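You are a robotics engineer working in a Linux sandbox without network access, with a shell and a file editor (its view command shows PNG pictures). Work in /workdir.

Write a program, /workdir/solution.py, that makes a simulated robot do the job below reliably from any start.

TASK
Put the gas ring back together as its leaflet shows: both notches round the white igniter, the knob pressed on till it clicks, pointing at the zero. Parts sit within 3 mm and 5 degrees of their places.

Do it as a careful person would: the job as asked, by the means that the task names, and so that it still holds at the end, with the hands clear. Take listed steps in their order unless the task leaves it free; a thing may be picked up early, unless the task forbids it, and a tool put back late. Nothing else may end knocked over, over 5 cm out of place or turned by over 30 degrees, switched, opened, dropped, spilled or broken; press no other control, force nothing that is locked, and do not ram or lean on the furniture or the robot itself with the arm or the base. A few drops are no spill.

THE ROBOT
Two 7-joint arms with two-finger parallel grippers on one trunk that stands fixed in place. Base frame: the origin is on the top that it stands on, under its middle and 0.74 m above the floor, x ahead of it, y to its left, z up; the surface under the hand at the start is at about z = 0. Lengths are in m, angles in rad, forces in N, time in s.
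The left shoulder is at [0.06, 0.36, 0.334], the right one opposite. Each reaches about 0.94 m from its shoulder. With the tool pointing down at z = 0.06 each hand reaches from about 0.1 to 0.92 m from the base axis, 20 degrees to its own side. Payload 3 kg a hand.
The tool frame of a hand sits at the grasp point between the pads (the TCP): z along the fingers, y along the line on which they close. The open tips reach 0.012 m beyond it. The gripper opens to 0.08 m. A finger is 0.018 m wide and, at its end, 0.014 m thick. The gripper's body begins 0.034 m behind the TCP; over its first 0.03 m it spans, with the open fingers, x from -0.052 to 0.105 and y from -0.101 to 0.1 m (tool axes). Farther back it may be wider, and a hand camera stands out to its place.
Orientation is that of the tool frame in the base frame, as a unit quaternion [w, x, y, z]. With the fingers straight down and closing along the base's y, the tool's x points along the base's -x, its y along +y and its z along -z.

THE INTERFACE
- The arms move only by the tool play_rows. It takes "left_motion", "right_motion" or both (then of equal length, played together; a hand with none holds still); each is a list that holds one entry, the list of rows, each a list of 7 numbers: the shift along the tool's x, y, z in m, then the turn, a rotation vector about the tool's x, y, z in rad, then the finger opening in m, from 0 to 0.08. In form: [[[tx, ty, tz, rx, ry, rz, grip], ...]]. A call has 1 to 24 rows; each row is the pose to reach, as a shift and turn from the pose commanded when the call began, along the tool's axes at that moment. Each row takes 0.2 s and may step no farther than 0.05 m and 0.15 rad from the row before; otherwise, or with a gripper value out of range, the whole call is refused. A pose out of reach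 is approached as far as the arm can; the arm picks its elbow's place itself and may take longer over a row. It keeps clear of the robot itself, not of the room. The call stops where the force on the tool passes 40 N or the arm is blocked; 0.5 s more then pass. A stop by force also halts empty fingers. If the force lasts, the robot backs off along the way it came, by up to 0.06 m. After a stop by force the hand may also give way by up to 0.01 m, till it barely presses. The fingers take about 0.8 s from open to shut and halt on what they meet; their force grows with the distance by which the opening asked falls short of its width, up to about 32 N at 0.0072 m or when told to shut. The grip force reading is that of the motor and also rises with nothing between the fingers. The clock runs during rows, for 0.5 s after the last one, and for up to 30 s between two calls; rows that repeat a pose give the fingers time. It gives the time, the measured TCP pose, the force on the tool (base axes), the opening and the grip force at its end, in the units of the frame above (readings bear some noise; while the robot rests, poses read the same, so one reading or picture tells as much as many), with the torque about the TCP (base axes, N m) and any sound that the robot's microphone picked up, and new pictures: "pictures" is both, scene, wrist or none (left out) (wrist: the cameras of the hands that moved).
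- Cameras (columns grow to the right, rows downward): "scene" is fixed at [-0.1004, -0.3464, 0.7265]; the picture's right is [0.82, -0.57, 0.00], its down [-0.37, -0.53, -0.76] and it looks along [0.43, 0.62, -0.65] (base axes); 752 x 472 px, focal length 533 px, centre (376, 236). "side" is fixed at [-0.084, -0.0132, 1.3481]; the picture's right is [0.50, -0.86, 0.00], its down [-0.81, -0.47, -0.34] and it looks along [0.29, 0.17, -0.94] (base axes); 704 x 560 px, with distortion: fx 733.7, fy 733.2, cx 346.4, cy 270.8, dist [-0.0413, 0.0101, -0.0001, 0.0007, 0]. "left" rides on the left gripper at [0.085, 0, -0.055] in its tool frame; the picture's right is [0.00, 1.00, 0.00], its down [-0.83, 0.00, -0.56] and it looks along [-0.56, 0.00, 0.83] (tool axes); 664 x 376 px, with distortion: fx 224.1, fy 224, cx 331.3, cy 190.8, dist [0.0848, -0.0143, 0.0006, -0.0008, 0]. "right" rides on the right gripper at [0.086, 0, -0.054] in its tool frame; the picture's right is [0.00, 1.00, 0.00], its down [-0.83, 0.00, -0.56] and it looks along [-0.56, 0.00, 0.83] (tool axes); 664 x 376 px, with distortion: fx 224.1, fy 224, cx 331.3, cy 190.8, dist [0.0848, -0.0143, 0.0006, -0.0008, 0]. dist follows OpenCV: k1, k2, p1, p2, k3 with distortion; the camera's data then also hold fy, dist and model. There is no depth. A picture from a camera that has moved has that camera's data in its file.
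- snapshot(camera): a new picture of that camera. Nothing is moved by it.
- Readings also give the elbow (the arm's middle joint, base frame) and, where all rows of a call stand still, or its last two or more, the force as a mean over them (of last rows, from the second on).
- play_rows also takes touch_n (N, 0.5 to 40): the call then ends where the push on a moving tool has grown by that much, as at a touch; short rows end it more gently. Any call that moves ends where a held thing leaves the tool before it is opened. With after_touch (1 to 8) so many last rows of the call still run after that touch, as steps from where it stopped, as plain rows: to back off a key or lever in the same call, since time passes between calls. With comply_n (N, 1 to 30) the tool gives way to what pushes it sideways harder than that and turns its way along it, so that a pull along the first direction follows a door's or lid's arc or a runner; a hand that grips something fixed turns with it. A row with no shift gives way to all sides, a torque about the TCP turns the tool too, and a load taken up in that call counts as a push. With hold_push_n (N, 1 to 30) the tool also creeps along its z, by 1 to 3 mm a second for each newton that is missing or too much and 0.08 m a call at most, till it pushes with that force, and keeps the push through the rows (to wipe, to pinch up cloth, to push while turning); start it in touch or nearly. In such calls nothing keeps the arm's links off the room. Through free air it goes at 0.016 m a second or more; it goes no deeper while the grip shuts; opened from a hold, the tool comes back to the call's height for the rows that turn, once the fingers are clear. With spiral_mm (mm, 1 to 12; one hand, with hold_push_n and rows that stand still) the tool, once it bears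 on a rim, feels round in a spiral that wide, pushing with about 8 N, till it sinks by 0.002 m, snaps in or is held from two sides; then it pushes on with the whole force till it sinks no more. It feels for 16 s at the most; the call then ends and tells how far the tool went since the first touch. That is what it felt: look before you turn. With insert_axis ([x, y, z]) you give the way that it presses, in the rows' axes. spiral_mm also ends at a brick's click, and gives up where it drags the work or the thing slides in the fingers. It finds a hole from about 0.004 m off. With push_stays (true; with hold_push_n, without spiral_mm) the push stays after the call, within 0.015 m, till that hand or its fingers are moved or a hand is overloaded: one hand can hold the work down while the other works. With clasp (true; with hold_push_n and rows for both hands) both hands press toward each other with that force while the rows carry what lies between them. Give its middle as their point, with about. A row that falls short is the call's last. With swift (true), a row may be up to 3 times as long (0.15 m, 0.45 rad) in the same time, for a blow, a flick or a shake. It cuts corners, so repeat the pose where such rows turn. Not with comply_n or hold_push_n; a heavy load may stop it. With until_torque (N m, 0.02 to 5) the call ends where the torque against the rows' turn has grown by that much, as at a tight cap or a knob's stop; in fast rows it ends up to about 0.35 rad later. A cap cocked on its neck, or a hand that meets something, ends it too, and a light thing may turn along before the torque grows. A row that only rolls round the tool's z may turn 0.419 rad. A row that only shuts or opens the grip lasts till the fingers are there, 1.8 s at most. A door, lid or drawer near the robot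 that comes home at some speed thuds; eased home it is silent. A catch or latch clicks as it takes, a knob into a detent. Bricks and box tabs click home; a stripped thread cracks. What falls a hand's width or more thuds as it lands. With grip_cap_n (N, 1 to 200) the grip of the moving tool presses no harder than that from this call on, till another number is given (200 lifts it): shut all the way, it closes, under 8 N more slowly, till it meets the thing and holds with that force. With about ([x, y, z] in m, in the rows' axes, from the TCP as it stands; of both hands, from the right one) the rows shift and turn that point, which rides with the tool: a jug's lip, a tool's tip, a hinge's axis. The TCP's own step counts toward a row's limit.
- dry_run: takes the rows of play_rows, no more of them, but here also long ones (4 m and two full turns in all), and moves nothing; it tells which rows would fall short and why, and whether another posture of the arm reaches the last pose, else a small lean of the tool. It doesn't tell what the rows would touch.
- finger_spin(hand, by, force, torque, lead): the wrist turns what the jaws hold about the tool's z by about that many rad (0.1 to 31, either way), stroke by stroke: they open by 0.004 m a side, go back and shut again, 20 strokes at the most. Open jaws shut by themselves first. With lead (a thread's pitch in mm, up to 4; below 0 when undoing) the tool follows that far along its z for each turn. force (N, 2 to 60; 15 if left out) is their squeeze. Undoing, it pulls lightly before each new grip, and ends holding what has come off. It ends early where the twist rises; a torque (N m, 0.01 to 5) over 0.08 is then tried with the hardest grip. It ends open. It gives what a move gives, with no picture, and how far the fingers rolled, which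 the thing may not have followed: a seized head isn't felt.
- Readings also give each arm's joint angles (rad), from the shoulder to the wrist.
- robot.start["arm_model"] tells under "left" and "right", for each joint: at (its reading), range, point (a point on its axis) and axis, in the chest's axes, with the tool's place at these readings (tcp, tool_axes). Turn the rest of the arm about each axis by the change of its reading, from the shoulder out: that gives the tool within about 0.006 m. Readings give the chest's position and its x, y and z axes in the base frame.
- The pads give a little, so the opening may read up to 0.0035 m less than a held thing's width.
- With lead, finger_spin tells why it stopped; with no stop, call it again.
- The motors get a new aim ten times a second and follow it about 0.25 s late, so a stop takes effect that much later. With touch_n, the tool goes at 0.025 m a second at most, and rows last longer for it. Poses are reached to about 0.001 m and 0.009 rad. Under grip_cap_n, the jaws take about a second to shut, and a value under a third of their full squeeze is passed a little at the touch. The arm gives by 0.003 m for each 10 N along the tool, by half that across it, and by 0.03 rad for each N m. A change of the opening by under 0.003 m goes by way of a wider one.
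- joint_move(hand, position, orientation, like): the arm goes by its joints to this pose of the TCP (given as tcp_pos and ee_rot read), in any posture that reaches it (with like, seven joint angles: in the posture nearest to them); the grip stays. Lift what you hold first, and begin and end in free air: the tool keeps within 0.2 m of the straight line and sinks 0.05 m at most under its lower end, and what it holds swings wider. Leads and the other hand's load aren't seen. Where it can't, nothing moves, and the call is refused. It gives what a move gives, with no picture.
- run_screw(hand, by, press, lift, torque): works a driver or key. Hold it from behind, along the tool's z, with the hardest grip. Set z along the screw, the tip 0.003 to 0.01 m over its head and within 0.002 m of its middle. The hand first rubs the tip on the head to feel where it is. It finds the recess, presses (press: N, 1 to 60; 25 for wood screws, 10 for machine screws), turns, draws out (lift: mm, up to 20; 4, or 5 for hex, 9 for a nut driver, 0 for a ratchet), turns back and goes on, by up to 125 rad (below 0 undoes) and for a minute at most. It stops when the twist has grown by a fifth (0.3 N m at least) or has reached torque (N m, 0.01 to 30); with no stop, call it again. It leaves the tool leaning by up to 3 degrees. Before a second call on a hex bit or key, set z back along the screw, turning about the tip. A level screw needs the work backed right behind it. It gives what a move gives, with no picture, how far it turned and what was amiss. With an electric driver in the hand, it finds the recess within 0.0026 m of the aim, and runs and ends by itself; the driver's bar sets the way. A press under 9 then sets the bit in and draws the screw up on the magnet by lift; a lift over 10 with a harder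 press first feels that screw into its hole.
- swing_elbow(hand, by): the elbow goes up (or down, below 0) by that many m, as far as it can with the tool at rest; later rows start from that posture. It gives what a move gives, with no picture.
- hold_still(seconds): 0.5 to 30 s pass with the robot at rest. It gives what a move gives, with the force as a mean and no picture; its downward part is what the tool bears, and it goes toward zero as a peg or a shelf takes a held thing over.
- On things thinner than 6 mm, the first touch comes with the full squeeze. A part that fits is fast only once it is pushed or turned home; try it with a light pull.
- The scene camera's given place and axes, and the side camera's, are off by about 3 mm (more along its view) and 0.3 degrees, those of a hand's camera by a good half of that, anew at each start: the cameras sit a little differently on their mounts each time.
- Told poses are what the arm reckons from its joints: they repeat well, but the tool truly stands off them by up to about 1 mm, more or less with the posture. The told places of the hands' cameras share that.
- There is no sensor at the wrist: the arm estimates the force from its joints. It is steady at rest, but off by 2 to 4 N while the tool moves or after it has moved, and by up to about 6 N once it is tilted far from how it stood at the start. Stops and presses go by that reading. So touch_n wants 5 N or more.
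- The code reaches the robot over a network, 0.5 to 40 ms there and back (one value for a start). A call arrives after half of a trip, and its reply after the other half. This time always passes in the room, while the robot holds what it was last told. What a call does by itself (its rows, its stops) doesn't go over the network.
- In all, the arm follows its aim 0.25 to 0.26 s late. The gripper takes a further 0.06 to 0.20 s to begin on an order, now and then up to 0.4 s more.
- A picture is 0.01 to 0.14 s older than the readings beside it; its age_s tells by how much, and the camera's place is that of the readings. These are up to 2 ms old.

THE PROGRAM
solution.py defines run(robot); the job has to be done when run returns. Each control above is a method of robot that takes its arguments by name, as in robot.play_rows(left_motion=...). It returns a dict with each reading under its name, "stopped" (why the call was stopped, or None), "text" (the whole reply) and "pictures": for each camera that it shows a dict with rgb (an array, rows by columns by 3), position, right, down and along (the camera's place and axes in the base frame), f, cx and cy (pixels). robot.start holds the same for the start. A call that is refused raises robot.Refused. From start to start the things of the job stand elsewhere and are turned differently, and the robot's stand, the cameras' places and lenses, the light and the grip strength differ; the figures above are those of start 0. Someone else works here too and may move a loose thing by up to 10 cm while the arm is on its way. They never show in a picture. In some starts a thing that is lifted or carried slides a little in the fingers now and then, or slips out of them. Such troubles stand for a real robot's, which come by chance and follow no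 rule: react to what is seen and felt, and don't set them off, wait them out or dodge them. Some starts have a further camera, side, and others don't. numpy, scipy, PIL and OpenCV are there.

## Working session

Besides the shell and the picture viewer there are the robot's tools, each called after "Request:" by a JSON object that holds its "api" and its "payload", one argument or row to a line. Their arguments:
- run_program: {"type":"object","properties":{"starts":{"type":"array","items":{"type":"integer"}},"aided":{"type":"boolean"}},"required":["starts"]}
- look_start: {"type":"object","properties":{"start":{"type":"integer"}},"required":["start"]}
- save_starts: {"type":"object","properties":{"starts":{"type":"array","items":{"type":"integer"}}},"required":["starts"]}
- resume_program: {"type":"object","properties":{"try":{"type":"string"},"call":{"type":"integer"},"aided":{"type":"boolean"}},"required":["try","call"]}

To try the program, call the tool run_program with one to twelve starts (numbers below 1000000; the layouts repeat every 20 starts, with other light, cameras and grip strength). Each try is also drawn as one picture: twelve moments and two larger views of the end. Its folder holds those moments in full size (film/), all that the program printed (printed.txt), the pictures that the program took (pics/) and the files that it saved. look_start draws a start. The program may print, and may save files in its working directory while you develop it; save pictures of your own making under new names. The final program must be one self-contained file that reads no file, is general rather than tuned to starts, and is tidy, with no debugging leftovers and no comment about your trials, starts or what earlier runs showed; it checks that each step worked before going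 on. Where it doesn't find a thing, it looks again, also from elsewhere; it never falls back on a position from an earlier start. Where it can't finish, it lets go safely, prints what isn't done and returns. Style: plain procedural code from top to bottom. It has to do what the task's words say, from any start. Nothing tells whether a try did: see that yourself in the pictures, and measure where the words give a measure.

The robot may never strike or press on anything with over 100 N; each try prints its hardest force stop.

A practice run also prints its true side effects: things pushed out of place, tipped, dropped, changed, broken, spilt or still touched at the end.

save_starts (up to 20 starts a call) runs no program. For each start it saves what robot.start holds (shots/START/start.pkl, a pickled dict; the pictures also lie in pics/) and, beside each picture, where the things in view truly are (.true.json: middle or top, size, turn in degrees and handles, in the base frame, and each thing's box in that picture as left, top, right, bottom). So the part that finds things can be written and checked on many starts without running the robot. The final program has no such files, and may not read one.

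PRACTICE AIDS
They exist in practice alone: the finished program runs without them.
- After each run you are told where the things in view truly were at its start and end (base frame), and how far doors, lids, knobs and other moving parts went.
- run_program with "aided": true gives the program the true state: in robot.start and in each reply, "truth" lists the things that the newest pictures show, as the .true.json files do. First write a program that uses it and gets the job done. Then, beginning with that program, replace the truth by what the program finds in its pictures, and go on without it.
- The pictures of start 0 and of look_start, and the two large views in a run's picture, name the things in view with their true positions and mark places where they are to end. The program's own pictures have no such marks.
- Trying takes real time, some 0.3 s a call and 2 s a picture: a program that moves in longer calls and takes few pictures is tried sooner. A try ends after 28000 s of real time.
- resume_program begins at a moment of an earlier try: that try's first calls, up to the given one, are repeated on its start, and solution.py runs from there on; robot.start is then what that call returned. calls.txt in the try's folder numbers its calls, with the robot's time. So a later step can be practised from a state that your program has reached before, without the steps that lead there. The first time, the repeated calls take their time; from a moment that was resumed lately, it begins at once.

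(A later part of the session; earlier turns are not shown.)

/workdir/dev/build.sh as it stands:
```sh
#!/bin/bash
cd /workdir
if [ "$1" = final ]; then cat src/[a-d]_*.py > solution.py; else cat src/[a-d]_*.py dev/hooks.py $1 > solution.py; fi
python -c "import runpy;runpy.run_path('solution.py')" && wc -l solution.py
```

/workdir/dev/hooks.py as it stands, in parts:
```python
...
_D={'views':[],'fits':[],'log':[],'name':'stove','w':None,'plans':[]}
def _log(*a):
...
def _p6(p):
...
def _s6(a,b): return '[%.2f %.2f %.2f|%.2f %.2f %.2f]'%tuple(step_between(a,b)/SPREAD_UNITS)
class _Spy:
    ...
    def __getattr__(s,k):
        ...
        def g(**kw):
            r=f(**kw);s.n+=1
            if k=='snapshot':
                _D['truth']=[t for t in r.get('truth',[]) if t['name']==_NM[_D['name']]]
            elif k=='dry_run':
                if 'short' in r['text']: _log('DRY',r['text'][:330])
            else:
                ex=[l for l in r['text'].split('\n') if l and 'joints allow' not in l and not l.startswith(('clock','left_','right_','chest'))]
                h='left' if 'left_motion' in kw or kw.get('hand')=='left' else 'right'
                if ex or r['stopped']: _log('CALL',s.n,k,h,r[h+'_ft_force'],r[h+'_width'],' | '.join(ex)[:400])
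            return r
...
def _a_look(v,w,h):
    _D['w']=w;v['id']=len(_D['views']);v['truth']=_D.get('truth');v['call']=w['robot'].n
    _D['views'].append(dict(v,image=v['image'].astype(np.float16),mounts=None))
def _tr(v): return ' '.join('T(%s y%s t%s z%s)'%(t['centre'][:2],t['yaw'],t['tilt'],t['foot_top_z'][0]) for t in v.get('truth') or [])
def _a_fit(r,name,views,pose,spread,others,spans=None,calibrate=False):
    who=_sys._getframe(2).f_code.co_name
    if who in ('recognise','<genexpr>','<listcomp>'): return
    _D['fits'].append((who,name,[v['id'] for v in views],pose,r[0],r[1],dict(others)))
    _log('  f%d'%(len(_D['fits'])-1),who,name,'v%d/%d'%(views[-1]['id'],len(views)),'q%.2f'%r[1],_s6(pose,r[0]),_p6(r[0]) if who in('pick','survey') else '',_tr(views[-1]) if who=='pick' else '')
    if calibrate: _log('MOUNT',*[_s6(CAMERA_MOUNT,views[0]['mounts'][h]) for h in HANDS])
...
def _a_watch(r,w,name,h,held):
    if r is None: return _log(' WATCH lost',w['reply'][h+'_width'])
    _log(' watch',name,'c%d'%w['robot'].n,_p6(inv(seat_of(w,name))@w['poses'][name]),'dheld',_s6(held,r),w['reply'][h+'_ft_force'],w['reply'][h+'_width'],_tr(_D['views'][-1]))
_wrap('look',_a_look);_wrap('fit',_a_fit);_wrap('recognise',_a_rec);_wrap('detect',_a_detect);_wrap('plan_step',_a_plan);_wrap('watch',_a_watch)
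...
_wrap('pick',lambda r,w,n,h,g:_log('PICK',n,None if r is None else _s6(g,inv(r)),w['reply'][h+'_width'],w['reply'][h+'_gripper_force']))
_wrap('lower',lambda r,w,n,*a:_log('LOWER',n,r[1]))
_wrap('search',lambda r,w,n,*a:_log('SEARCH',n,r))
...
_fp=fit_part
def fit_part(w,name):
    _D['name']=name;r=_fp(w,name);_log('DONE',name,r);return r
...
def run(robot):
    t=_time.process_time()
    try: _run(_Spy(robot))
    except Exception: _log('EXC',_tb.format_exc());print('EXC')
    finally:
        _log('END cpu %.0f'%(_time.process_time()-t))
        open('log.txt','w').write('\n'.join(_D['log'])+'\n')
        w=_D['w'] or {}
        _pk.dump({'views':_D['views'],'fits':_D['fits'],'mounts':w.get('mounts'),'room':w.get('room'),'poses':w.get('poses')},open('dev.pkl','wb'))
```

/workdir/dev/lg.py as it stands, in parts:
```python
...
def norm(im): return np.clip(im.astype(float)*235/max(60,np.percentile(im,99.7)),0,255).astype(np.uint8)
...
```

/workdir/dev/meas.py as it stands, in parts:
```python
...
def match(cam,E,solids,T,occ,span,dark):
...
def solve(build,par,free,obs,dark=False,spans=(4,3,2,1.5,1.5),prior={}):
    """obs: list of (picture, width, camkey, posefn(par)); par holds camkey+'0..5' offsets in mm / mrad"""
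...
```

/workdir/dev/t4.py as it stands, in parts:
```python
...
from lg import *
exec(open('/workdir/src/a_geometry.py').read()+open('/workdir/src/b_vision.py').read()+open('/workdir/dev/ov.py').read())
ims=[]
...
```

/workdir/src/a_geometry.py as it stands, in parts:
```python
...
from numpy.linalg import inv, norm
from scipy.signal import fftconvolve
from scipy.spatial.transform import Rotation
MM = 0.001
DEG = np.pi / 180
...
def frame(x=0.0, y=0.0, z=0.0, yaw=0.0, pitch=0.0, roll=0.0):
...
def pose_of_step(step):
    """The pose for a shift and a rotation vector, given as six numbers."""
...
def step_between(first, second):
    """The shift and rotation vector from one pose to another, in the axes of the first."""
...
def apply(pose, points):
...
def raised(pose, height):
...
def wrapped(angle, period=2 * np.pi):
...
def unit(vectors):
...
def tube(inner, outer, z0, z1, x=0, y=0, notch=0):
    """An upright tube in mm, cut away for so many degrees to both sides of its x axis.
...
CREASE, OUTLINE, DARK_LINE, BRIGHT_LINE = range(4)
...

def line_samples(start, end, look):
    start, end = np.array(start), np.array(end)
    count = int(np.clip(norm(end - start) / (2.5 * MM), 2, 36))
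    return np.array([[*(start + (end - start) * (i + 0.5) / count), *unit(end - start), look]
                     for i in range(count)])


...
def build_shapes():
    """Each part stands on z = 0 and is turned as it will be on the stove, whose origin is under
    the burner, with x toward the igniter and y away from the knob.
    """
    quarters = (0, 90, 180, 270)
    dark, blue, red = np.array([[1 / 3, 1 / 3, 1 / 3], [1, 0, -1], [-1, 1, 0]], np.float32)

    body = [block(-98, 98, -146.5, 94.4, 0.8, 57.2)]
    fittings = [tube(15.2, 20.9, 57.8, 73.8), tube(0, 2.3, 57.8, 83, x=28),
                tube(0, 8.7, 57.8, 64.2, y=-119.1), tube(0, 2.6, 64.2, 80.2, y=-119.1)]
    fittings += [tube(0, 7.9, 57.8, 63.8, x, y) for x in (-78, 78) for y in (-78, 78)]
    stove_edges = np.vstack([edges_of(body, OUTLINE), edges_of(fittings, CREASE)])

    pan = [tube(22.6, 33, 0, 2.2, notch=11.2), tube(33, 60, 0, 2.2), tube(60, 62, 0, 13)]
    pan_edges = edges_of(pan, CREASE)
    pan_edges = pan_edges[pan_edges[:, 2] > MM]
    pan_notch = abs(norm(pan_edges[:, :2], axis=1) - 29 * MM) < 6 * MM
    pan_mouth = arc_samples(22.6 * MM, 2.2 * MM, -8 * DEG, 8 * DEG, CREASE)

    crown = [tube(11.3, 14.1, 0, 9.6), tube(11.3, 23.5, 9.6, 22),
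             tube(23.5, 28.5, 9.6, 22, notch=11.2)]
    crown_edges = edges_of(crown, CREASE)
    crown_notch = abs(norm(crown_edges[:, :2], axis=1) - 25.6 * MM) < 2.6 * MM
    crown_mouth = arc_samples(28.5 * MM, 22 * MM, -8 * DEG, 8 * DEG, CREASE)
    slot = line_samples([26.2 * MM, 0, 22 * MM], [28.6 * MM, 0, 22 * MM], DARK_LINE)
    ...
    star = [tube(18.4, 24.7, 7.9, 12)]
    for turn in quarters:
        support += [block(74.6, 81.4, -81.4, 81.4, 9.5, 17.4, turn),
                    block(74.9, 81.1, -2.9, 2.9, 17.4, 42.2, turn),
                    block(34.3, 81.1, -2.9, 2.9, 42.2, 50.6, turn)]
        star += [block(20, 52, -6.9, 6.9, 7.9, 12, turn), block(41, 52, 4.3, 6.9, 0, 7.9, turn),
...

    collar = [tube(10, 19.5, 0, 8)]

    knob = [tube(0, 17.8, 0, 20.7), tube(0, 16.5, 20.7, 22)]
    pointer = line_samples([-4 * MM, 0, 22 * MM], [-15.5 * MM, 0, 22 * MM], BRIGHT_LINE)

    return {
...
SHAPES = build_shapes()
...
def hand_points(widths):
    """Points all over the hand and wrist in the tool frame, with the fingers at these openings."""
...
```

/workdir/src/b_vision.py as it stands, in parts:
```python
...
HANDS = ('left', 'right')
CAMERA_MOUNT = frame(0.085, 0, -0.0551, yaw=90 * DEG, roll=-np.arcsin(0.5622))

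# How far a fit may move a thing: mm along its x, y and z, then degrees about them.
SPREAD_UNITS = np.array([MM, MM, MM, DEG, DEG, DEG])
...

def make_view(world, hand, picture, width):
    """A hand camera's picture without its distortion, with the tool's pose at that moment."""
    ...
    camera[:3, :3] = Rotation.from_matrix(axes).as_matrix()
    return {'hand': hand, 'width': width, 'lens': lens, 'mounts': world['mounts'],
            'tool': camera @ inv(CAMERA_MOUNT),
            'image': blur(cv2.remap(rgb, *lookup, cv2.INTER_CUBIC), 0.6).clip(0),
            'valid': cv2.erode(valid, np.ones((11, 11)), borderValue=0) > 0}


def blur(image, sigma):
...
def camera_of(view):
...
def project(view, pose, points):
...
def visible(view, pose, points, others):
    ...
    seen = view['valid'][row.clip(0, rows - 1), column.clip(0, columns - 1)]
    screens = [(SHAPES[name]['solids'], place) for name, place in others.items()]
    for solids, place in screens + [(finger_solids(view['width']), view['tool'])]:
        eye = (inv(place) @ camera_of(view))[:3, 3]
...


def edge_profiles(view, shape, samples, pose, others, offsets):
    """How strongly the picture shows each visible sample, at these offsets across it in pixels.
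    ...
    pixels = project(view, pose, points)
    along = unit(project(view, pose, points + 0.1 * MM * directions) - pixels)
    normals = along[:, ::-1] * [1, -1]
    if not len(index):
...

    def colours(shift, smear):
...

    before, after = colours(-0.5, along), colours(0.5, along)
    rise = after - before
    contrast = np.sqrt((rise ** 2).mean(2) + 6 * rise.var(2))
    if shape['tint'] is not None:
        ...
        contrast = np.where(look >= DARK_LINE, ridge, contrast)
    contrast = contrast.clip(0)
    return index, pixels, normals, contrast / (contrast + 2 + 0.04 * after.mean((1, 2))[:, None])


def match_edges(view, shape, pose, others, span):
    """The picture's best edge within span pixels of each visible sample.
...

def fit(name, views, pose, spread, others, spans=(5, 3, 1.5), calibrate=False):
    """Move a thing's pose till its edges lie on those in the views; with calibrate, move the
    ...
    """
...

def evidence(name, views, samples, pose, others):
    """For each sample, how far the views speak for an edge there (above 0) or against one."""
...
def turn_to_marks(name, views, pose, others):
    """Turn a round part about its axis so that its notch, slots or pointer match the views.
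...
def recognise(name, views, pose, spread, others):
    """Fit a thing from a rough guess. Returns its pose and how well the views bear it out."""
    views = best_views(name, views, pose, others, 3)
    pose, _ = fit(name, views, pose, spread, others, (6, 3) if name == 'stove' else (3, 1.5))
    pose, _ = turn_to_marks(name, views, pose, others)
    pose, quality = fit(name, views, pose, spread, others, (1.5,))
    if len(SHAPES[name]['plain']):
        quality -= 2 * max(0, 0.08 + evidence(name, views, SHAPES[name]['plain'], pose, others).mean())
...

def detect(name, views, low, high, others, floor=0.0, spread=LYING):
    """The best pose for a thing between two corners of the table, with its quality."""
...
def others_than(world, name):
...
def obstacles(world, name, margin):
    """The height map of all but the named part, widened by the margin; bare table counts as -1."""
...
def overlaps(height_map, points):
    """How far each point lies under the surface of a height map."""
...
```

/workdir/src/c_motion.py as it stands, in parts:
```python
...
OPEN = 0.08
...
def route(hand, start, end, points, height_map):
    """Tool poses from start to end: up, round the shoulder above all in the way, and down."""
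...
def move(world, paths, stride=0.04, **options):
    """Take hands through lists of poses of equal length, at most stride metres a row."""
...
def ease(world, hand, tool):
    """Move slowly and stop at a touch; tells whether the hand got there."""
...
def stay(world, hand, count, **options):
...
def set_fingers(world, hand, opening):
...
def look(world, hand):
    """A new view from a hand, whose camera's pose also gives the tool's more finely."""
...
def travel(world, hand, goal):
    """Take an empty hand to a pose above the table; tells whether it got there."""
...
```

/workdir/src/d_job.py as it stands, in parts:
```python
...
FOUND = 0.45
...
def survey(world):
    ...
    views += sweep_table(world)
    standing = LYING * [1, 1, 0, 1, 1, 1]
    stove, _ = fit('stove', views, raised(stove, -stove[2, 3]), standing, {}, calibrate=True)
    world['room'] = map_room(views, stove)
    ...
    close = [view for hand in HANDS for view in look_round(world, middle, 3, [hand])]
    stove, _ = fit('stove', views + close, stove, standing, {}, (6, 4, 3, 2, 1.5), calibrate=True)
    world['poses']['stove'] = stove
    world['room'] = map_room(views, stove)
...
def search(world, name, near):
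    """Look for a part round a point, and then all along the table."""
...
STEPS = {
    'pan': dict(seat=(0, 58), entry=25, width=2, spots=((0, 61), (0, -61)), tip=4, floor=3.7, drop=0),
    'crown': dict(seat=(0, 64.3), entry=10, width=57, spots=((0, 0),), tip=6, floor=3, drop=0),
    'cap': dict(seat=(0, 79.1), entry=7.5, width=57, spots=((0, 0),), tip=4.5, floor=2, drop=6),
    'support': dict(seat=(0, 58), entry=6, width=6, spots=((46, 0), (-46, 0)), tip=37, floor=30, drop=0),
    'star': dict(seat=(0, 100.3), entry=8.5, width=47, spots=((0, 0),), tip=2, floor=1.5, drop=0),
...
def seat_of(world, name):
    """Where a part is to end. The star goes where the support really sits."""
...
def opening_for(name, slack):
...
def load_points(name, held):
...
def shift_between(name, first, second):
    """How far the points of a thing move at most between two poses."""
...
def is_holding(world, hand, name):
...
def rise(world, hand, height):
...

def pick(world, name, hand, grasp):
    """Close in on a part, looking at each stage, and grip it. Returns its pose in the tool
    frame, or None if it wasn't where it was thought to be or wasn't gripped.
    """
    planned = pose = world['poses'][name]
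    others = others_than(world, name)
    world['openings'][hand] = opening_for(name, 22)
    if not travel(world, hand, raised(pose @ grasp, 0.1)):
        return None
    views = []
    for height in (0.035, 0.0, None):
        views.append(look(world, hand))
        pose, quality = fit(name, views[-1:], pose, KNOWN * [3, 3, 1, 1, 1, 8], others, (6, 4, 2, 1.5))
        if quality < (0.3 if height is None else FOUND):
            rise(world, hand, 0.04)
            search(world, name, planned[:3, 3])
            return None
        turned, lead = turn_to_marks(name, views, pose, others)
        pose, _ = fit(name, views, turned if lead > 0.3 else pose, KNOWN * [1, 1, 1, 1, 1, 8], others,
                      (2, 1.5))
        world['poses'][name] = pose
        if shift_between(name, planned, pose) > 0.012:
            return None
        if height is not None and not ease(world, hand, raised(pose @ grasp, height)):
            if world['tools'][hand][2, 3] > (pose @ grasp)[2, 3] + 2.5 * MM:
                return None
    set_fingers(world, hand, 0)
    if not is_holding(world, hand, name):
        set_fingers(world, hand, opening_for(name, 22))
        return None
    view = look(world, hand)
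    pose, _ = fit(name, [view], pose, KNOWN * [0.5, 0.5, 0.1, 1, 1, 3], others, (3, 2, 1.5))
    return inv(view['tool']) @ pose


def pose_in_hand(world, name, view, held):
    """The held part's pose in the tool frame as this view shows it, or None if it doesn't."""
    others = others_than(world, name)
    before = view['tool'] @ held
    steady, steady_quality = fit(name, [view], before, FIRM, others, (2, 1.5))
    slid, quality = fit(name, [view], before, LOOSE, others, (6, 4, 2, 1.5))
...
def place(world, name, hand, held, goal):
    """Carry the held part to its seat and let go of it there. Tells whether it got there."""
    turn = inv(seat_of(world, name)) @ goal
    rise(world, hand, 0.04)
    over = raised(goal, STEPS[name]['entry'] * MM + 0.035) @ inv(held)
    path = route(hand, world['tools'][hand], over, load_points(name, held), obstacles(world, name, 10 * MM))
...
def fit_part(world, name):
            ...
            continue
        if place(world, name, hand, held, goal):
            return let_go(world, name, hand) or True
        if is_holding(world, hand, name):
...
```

View /workdir/v/b.png

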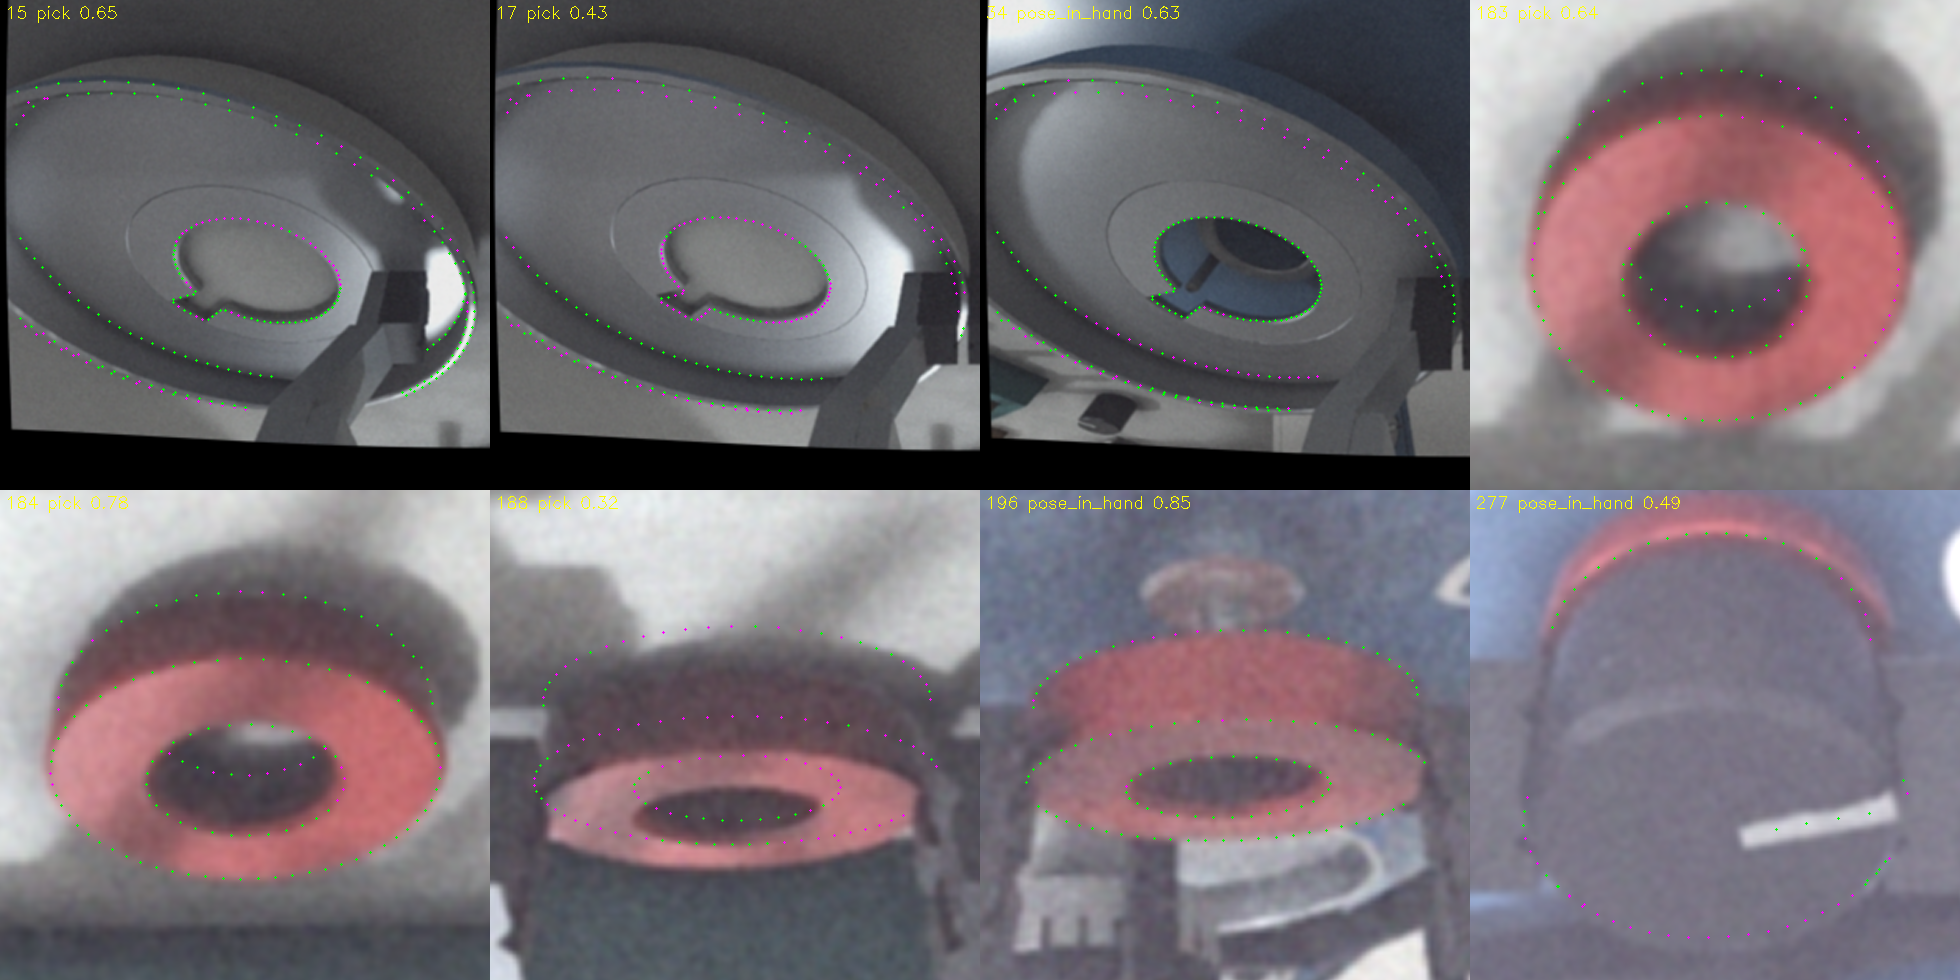

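View /workdir/v/a.png

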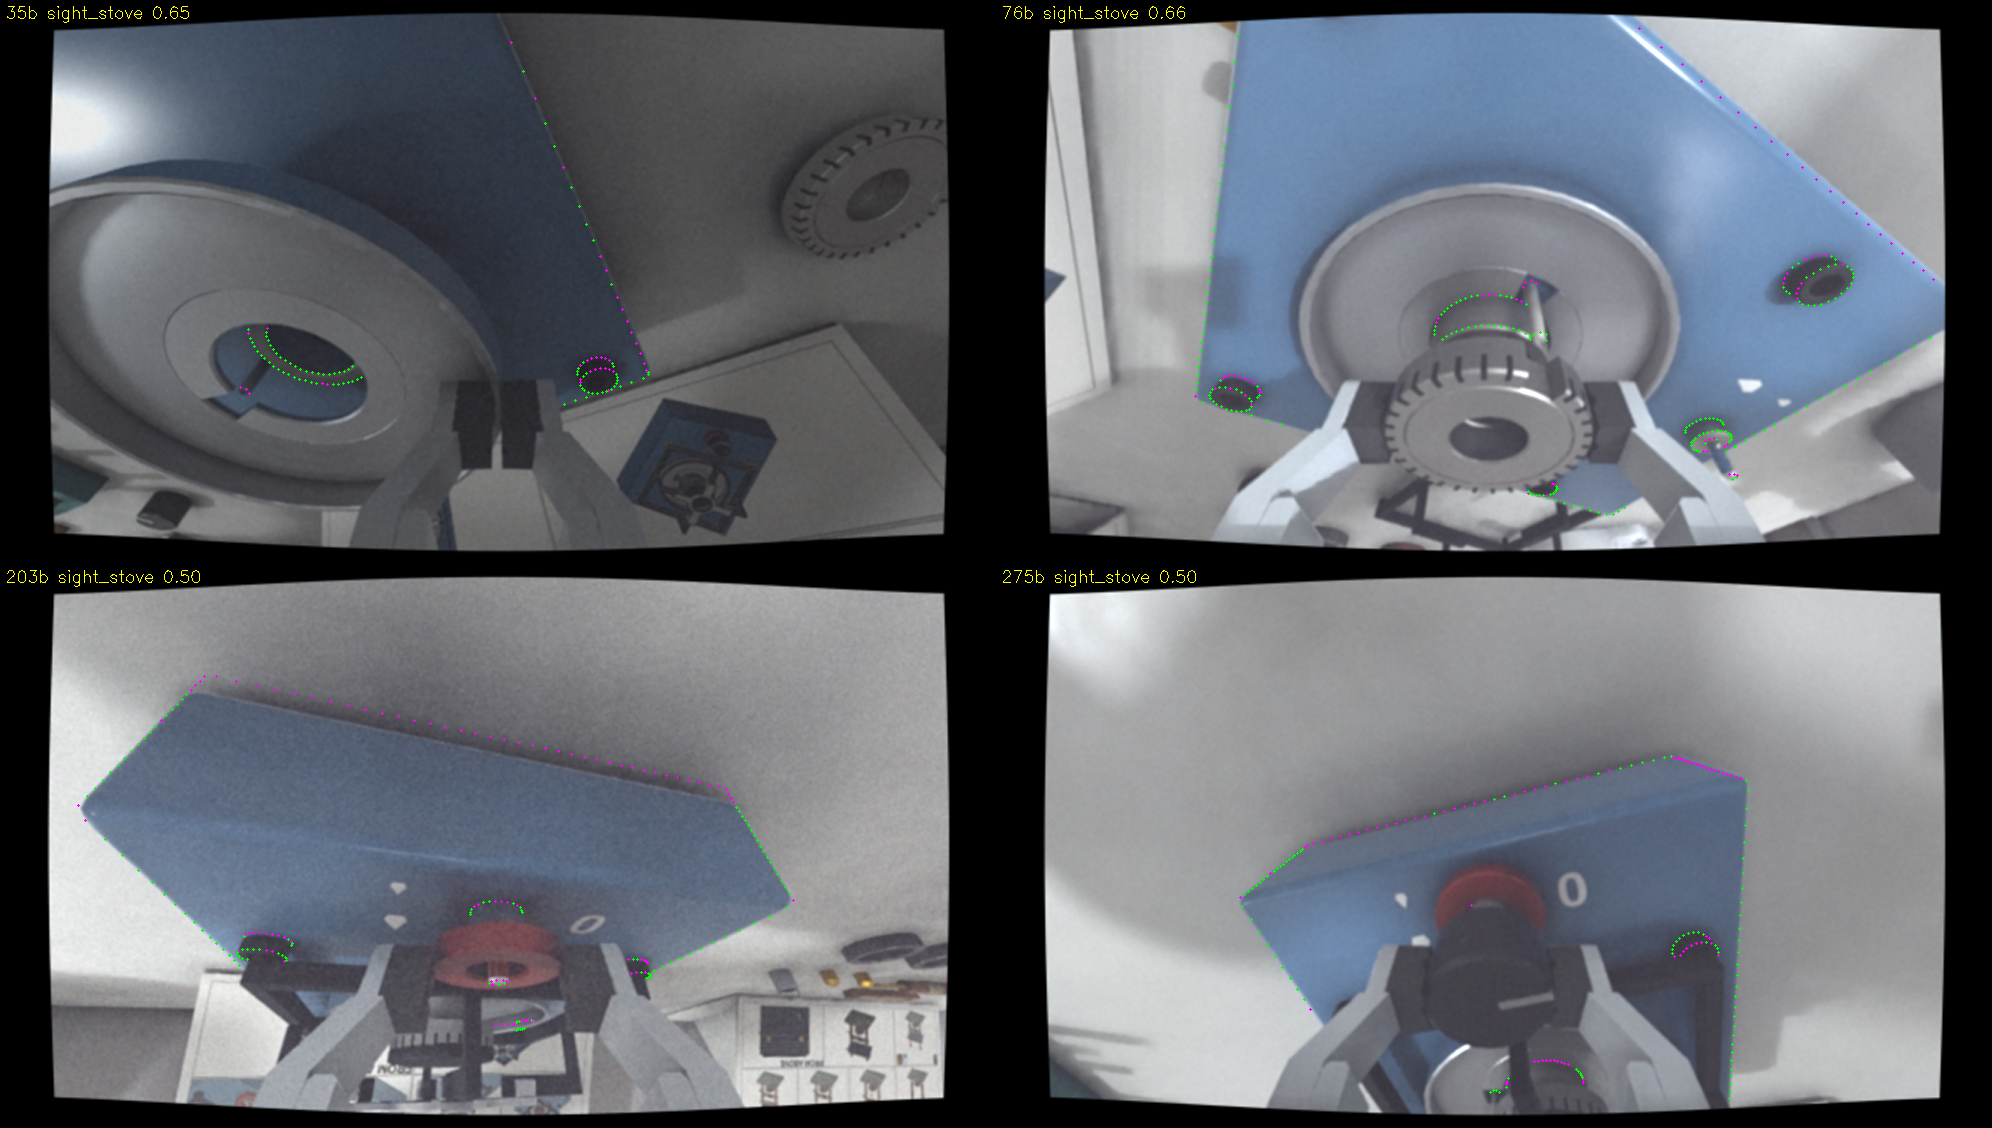

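```bash
cd /workdir/src; python - <<'E'
s=open('a_geometry.py').read()
s=s.replace("94.4, 0.8, 57.2","94.4, 8.5, 57.2")
s=s.replace('''def line_samples(start, end, look):
    start, end = np.array(start), np.array(end)
    count = int(np.clip(norm(end - start) / (2.5 * MM), 2, 36))''','''def line_samples(start, end, look, spacing=2.5 * MM):
    start, end = np.array(start), np.array(end)
    count = int(np.clip(norm(end - start) / spacing, 2, 48))''')
s=s.replace("line_samples([-4 * MM, 0, 22 * MM], [-15.5 * MM, 0, 22 * MM], BRIGHT_LINE)","line_samples([-4 * MM, 0, 22 * MM], [-15.5 * MM, 0, 22 * MM], BRIGHT_LINE, 0.6 * MM)")
s=s.replace("tube(10, 19.5, 0, 8)","tube(10.2, 19.8, 0, 8)")
s=s.replace("    pan_edges = pan_edges[pan_edges[:, 2] > MM]\n","")
open('a_geometry.py','w').write(s)

s=open('b_vision.py').read()
a=s.index('# How far a fit');b=s.index('def make_view')
s=s[:a]+'''# How far a fit may move a thing: mm along x, y and z, then degrees about them.
SPREAD_UNITS = np.array([MM, MM, MM, DEG, DEG, DEG])
STANDING = np.array([4, 4, 0, 0, 0, 3]) * SPREAD_UNITS
LYING = np.array([2, 2, 0.7, 0.15, 0.15, 3]) * SPREAD_UNITS
LOOSE = np.array([4, 4, 4, 5, 5, 4]) * SPREAD_UNITS
KNOWN = np.array([1.2, 1.2, 0.8, 0.15, 0.15, 0.25]) * SPREAD_UNITS
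SEATED = np.array([1, 1, 0.7, 0.7, 0.7, 2]) * SPREAD_UNITS
MOUNTED = np.array([2, 2, 3, 0.2, 0.2, 0.2]) * SPREAD_UNITS
# These three are in the axes of the tool that holds the thing.
GRIPPED = np.array([0.7, 1.5, 0.15, 0.3, 0.3, 3]) * SPREAD_UNITS
FIRM = np.array([0.2, 0.3, 0.15, 0.4, 0.4, 0.5]) * SPREAD_UNITS
SLID = np.array([4, 0.4, 4, 1, 6, 2]) * SPREAD_UNITS

SCATTER = np.random.default_rng(0).normal(size=(1500, 6)) * (np.arange(1500) % 15 > 0)[:, None]


'''+s[b:]
s=s.replace('''    return {'hand': hand, 'width': width, 'lens': lens, 'mounts': world['mounts'],
            'tool': camera @ inv(CAMERA_MOUNT),
            'image': blur(cv2.remap(rgb, *lookup, cv2.INTER_CUBIC), 0.6).clip(0),
            'valid': cv2.erode(valid, np.ones((11, 11)), borderValue=0) > 0}
''','''    image = blur(cv2.remap(rgb, *lookup, cv2.INTER_CUBIC), 0.6).clip(0)
    return {'hand': hand, 'width': width, 'lens': lens, 'mounts': world['mounts'],
            'tool': camera @ inv(CAMERA_MOUNT), 'image': image,
            'grain': np.median(abs(np.diff(image, axis=1))),
            'valid': cv2.erode(valid, np.ones((11, 11)), borderValue=0) > 0}
''')
s=s.replace('''    along = unit(project(view, pose, points + 0.1 * MM * directions) - pixels)
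    normals = along[:, ::-1] * [1, -1]''','''    along = project(view, pose, points + 0.7 * MM * directions) - pixels
    normals = unit(along)[:, ::-1] * [1, -1]''')
s=s.replace("colours(-0.5, along), colours(0.5, along)","colours(-0.7, along), colours(0.7, along)")
s=s.replace("6 * rise.var(2)","3 * rise.var(2)")
s=s.replace('''    contrast = contrast.clip(0)
    return index, pixels, normals, contrast / (contrast + 2 + 0.04 * after.mean((1, 2))[:, None])''','''    faint = 0.5 + 4 * view['grain'] + 0.03 * after.mean((1, 2)).clip(0)[:, None]
    return index, pixels, normals, contrast.clip(0) / (contrast.clip(0) + faint)''')
a=s.index('def fit(');b=s.index('def evidence')
s=s[:a]+'''def edge_rates(view, pose, axes, points, planes):
    """How many pixels the points lie off their edges, and how fast that changes with a step of
    the thing (along axes given in its frame) and with a step of the camera.
    """
    to_camera = inv(camera_of(view)) @ pose
    seen = apply(to_camera, points)
    slope = planes / seen[:, 2:]
    own = slope @ (to_camera @ axes)[:3, :3]
    return ((slope * seen).sum(1), np.c_[own, np.cross(apply(inv(axes), points), own)],
            -np.c_[slope, np.cross(seen, slope)])


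def rough_step(shape, views, pose, axes, spread, others, taken):
    """The step, in units of the spread, that lays the most samples on edges. Many steps are
    tried, and again more closely round the best, so that a neighbouring edge is no trap.
    """
    offsets = np.arange(-20, 20.1, 0.5)
    rates, peaks = [], []
    for view in views:
        samples = shape['edges'][::1 + len(shape['edges']) * len(views) // 1200]
        index, pixels, normals, power = edge_profiles(view, shape, samples, pose, others, offsets)
        planes = np.c_[normals, -(normals * pixels).sum(1)] @ view['lens']
        rates.append(edge_rates(view, pose, axes, samples[index, :3], planes)[1] * spread)
        peaks.append((power - 0.15).clip(0) * (power == maximum_filter1d(power, 3)))
    rates, peaks = np.vstack(rates), np.vstack(peaks)
    if len(rates) < 10:
        return np.zeros(6)
    peaks[:, :6] = peaks[:, -6:] = 0
    steps = SCATTER * (0.4 if taken.any() else 1)
    for width in (2.5, 1.8, 1.3, 1.0, 0.8):
        reward = np.max([np.roll(peaks, k, 1) * np.exp(-(k / width) ** 2 / 8) for k in range(-6, 7)], 0)
        columns = np.rint(2 * (steps @ rates.T - offsets[0])).astype(int).clip(0, len(offsets) - 1)
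        score = reward[np.arange(len(rates)), columns].mean(1) - 0.004 * ((taken + steps) ** 2).sum(1)
        best = steps[np.unique(-score, return_index=True)[1][:60]]
        firmness = np.linalg.cholesky(rates.T @ rates / len(rates) / (0.35 * width) ** 2 + 9 * np.eye(6))
        steps = best.repeat(15, 0) + SCATTER[:15 * len(best)] @ inv(firmness)
    return best[0]


def fit(name, views, pose, spread, others, axes=np.eye(4), calibrate=False):
    """Move a thing's pose till its edges lie on those in the views; with calibrate, move the
    cameras on their mounts too. Returns the pose and the share of its edges that were found.
    """
    total = np.zeros(18)
    for _ in range(0 if calibrate else 1 + (spread[0] > 3 * MM)):
        step = rough_step(SHAPES[name], views, pose, axes, spread, others, total[:6])
        total[:6] += step
        pose = pose @ axes @ pose_of_step(step * spread) @ inv(axes)
    spread = np.r_[spread, MOUNTED * calibrate, MOUNTED * calibrate]
    for span in (6, 4, 3, 2, 1.5) if calibrate else (2, 1.5):
        matches = [match_edges(view, SHAPES[name], pose, others, span) for view in views]
        for scale in (0.6, 0.4, 0.3, 0.3):
            normal, pull, agreed = np.eye(18), -total, []
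            for view, (points, planes, strength) in zip(views, matches):
                error, own, mount = edge_rates(view, pose, axes, points, planes)
                rates = np.hstack([own] + [mount * (view['hand'] == hand) for hand in HANDS]) * spread
                weight = 0.4 * strength / (1 + (error / (scale * span)) ** 2)
                normal = normal + rates.T * weight @ rates
                pull = pull - rates.T * weight @ error
                agreed += list(strength * np.exp(-(error / 0.9) ** 4))
            step = np.linalg.solve(normal, pull)
            total += step
            steps = (step * spread).reshape(3, 6)
            pose = pose @ axes @ pose_of_step(steps[0]) @ inv(axes)
            for hand, change in zip(HANDS, steps[1:]):
                views[0]['mounts'][hand] = views[0]['mounts'][hand] @ pose_of_step(change)
    return pose, sum(agreed) / (len(agreed) + 5)


'''+s[b:]
s=s.replace('''    pose, _ = fit(name, views, pose, spread, others, (6, 3) if name == 'stove' else (3, 1.5))
    pose, _ = turn_to_marks(name, views, pose, others)
    pose, quality = fit(name, views, pose, spread, others, (1.5,))
''','''    pose, quality = fit(name, views, pose, spread, others)
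    if len(SHAPES[name]['marks']):
        pose, _ = turn_to_marks(name, views, pose, others)
        pose, quality = fit(name, views, pose, spread / 2, others)
''').replace("spread=LYING","spread=STANDING")
open('b_vision.py','w').write(s)
s=open('a_geometry.py').read()
s=s.replace("from scipy.signal","from scipy.ndimage import maximum_filter1d\nfrom scipy.signal")
open('a_geometry.py','w').write(s)

s=open('d_job.py').read()
s=s.replace('''    standing = LYING * [1, 1, 0, 1, 1, 1]
    stove, _ = fit('stove', views, raised(stove, -stove[2, 3]), standing, {}, calibrate=True)''','''    stove, _ = fit('stove', views, stove, STANDING, {}, calibrate=True)''')
s=s.replace("stove, standing, {}, (6, 4, 3, 2, 1.5), calibrate=True)\n    world['poses']['stove'] = stove","stove, STANDING, {}, calibrate=True)\n    world['poses']['stove'] = world['stove'] = stove")
a=s.index('def pick(');b=s.index('def fit_part')
s=s[:a]+'''def pick(world, name, hand, grasp):
    """Close in on a part, looking at each stage, and grip it. Returns its pose in the tool
    frame, or None if it wasn't where it was thought to be or wasn't gripped.
    """
    planned = guess = world['poses'][name]
    others = others_than(world, name)
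    world['openings'][hand] = opening_for(name, 22)
    if not travel(world, hand, raised(planned @ grasp, 0.1)):
        return None
    views = []
    for height in (0.035, 0.0, None):
        views.append(look(world, hand))
        pose, quality = fit(name, views[-1:], guess, LYING, others)
        if quality < 0.35:
            rise(world, hand, 0.04)
            search(world, name, planned[:3, 3])
            return None
        turned, lead = turn_to_marks(name, views, pose, others)
        guess = guess @ pose_of_step(step_between(guess, turned if lead > 0.3 else pose) * [1, 1, 0, 0, 0, 1])
        pose, _ = fit(name, views, guess, LYING, others)
        world['poses'][name] = guess
        if shift_between(name, planned, pose) > 0.012:
            return None
        if height is not None and not ease(world, hand, raised(pose @ grasp, height)):
            if world['tools'][hand][2, 3] > (pose @ grasp)[2, 3] + 2.5 * MM:
                return None
    set_fingers(world, hand, 0)
    if not is_holding(world, hand, name):
        set_fingers(world, hand, opening_for(name, 22))
        return None
    view = look(world, hand)
    pose, _ = fit(name, [view], pose, GRIPPED, others, inv(pose) @ view['tool'])
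    return inv(view['tool']) @ pose


def pose_in_hand(world, name, view, held):
    """The held part's pose in the tool frame as this view shows it, or None if it doesn't."""
    others = others_than(world, name)
    steady, steady_quality = fit(name, [view], view['tool'] @ held, FIRM, others, inv(held))
    slid, quality = fit(name, [view], view['tool'] @ held, SLID, others, inv(held))
    if max(quality, steady_quality) < 0.25:
        return None
    return inv(view['tool']) @ (slid if quality > steady_quality + 0.07 else steady)


def sight_stove(world, views):
    """Set the stove, and what is on it, where these close views show it."""
    pose, quality = fit('stove', views, world['stove'], KNOWN, others_than(world, 'stove'))
    if quality > 0.35:
        change = pose @ inv(world['poses']['stove'])
        for thing in ['stove'] + world['done']:
            world['poses'][thing] = change @ world['poses'][thing]
    return quality > 0.35


def watch(world, name, hand, held):
    """Look at the held part and the stove. Returns the part's pose in the tool frame."""
    if not is_holding(world, hand, name):
        return None
    view = look(world, hand)
    held = pose_in_hand(world, name, view, held)
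    if held is not None:
        world['poses'].pop(name, None)
        view['load'] = {name: view['tool'] @ held}
        world['close views'] = world['close views'][:2] + world['close views'][2:][-1:] + [view]
        sight_stove(world, world['close views'])
        if name == 'star':
            world['poses']['support'], _ = fit('support', world['close views'], world['poses']['support'],
                                               KNOWN, others_than(world, 'support'))
        world['poses'].update(view['load'])
    return held


def line_up(world, name, hand, held, turn):
    """Bring the held part down to just above where it enters its seat, correcting by sight."""
    entry = STEPS[name]['entry'] * MM
    for height in np.array([22, 12, 7, 4, 3.5, 3, 2.5, 2, 2, 2]) * MM:
        goal = raised(seat_of(world, name) @ turn, entry + height)
        ease(world, hand, goal @ inv(held))
        held = watch(world, name, hand, held)
        if held is None:
            return None
        miss = step_between(seat_of(world, name) @ turn, world['poses'][name])
        if height < 5 * MM and norm(miss[:2]) < 0.35 * MM and norm(miss[3:]) * SHAPES[name]['radius'] < 0.7 * MM:
            break
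    return held


def lower(world, name, hand, held, turn):
    """Lower the lined-up part by touch; tells whether it is home."""
    seat = seat_of(world, name) @ turn
    points = apply(seat @ inv(held), hand_points([opening_for(name, 0)]))
    stop = min(overlaps(obstacles(world, name, 2.5 * MM), points).max(), STEPS[name]['drop'] * MM)
    ease(world, hand, raised(seat, max(stop, -0.5 * MM)) @ inv(held))
    if name == 'knob':
        for force in (14, 24):
            if 'snap' not in world['reply']['text']:
                stay(world, hand, 12, hold_push_n=force)
        return 'snap' in world['reply']['text']
    view = look(world, hand)
    pose, quality = fit(name, [view], view['tool'] @ held, SEATED, others_than(world, name))
    return quality > 0.4 and step_between(seat, pose)[2] < max(stop, 0) + 2 * MM


def place(world, name, hand, held, turn):
    """Carry the held part to its seat. Tells whether it got there."""
    rise(world, hand, 0.04)
    over = raised(seat_of(world, name) @ turn, STEPS[name]['entry'] * MM + 0.04) @ inv(held)
    path = route(hand, world['tools'][hand], over, load_points(name, held), obstacles(world, name, 10 * MM))
    if not is_holding(world, hand, name) or not move(world, {hand: path}, stride=0.03):
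        return False
    world['close views'] = []
    held = watch(world, name, hand, held)
    for _ in range(3):
        held = None if held is None else line_up(world, name, hand, held, turn)
        if held is None:
            return False
        if lower(world, name, hand, held, turn):
            return True
    return False


def is_seated(world, name):
    change = inv(seat_of(world, name)) @ world['poses'][name]
    turn = wrapped(np.arctan2(change[1, 0], change[0, 0]), SHAPES[name]['symmetry'] or 1e-9)
    return norm(change[:3, 3]) < 2.6 * MM and abs(turn) < 4 * DEG and change[2, 2] > np.cos(4 * DEG)


def let_go(world, name, hand, turn):
    """Open the fingers, draw back and see how the part lies."""
    set_fingers(world, hand, opening_for(name, 12))
    views = []
    for height in (0.035, 0.05):
        rise(world, hand, height)
        world['openings'][hand] = OPEN
        views.append(look(world, hand))
    world['poses'][name] = seat_of(world, name) @ turn
    sight_stove(world, views)
    pose, quality = recognise(name, views, seat_of(world, name) @ turn, SEATED, others_than(world, name))
    world['poses'][name] = pose
    return quality > FOUND and is_seated(world, name)


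'''+s[b:]
s=s.replace('''        if place(world, name, hand, held, goal):
            return let_go(world, name, hand) or True''','''        turn = inv(seat_of(world, name)) @ goal
        if place(world, name, hand, held, turn):
            return let_go(world, name, hand, turn) or True''')
open('d_job.py','w').write(s)
s=open('b_vision.py').read()
s=s.replace("for name, place in others.items()]\n    for solids","for name, place in {**others, **view['load']}.items()]\n    for solids")
s=s.replace("'image': image,\n","'image': image, 'load': {},\n")
open('b_vision.py','w').write(s)
s=open('../dev/hooks.py').read()
s=s.replace("spans=None","axes=None").replace("_log('LOWER',n,r[1])","_log('LOWER',n,r,_tr(_D['views'][-1]))").replace("dict(v,image=v['image'].astype(np.float16),mounts=None)","v").replace("{'views':_D['views'],","{'views':[{k:x for k,x in dict(v,image=v['image'].astype(np.float16)).items() if k not in('mounts','open')} for v in _D['views']],")
s=s.replace("""    _log(' watch',name,'c%d'%w['robot'].n,_p6(inv(seat_of(w,name))@w['poses'][name]),'dheld',_s6(held,r),w['reply'][h+'_ft_force'],w['reply'][h+'_width'],_tr(_D['views'][-1]))""",
"""    e='';t=_D['views'][-1].get('truth')
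    if t and 'ring' in _D:
        rel=apply(inv(w['poses']['stove'])@w['poses'][name],np.array([0,0,SHAPES[name]['top']/2]))
        tr=np.array(t[0]['centre'])-[_D['ring'][0]+.016,_D['ring'][1],0]
        e='ERR %.1f %.1f %.1f y%.0f t%.0f'%(*((rel-[-tr[1],tr[0],tr[2]])/MM),t[0]['yaw'],t[0]['tilt'])
    d=shift_between(name,held,r)
    _log(' watch',name,'c%d'%w['robot'].n,_p6(inv(seat_of(w,name))@w['poses'][name]),'SLIDE '+_s6(np.eye(4),r@inv(held)) if d>0.8*MM else '',e)""")
s=s.replace("            if k=='snapshot':\n","            if k=='snapshot':\n                _D.update({'ring':t['centre'] for t in r.get('truth',[]) if t['name']=='gas ring'})\n")
open('../dev/hooks.py','w').write(s)
E
cat > ../dev/sum.py <<'E'
import sys,glob,re
for d in sorted(glob.glob(f'/workdir/runs/{int(sys.argv[1]):03d}_start*'),key=lambda d:int(d.split('start')[1])):
    if len(sys.argv)>2 and d.split('start')[1] not in sys.argv[2:]: continue
    print('=====',d.split('/')[-1]);cur='';last='';n=0
    for l in open(d+'/log.txt'):
        t=l[6:].strip();w=t.split()
        if not w: continue
        if w[0]=='PLAN': cur+=' |'+(f" {w[2][0].upper()} c{w[4]} p{w[6]} {w[13]} ${w[15]}" if len(w)>5 else t)+(' RELAY' if ' 0.0|' in t else '');n=0
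        elif w[0]=='watch':
            n+=1;last=t[t.index('ERR')+4:] if 'ERR' in t else ''
            if 'SLIDE' in t: cur+=' '+re.search(r'SLIDE \[.*?\]',t).group(0)
        elif w[0]=='LOWER': cur+=f' n{n} e({last})'+('' if w[2]=='True' else ' NOTHOME');n=0
        elif w[0]=='LETGO': cur+=' go'+' '.join(w[3:])+q+('' if w[2]=='True' else ' BAD')
        elif w[0]=='DONE': print(w[1],cur,'' if w[2]=='True' else 'FAILED');cur=''
        elif w[0]=='PICK': cur+=' NOPICK' if w[2]=='None' else ''
        elif w[0]=='CALL':
            k=[x for x in ('left the tool','snap','pop','thud','as much as was asked','out of reach','blocked') if x in t]
            cur+=' <'+w[1]+' '+(','.join(k).replace('as much as was asked','touch') or t[20:200])+'>'
        elif w[0]=='DRY': cur+=' DRY('+t[t.find('(')+1:][:50]+')'
        elif re.match(r'f\d+',w[0]):
            q=' '+w[4] if w[1]!='detect' else ''
            if w[1]=='detect': cur+=f' {w[2][:3]}{w[3][2:]}'
        elif w[0]=='MOUNT': pass
        elif w[0]=='END': print(cur,l.strip())
        else: cur+=' '+t[:200]
E
../dev/build.sh
```

```text
1321 solution.py
```

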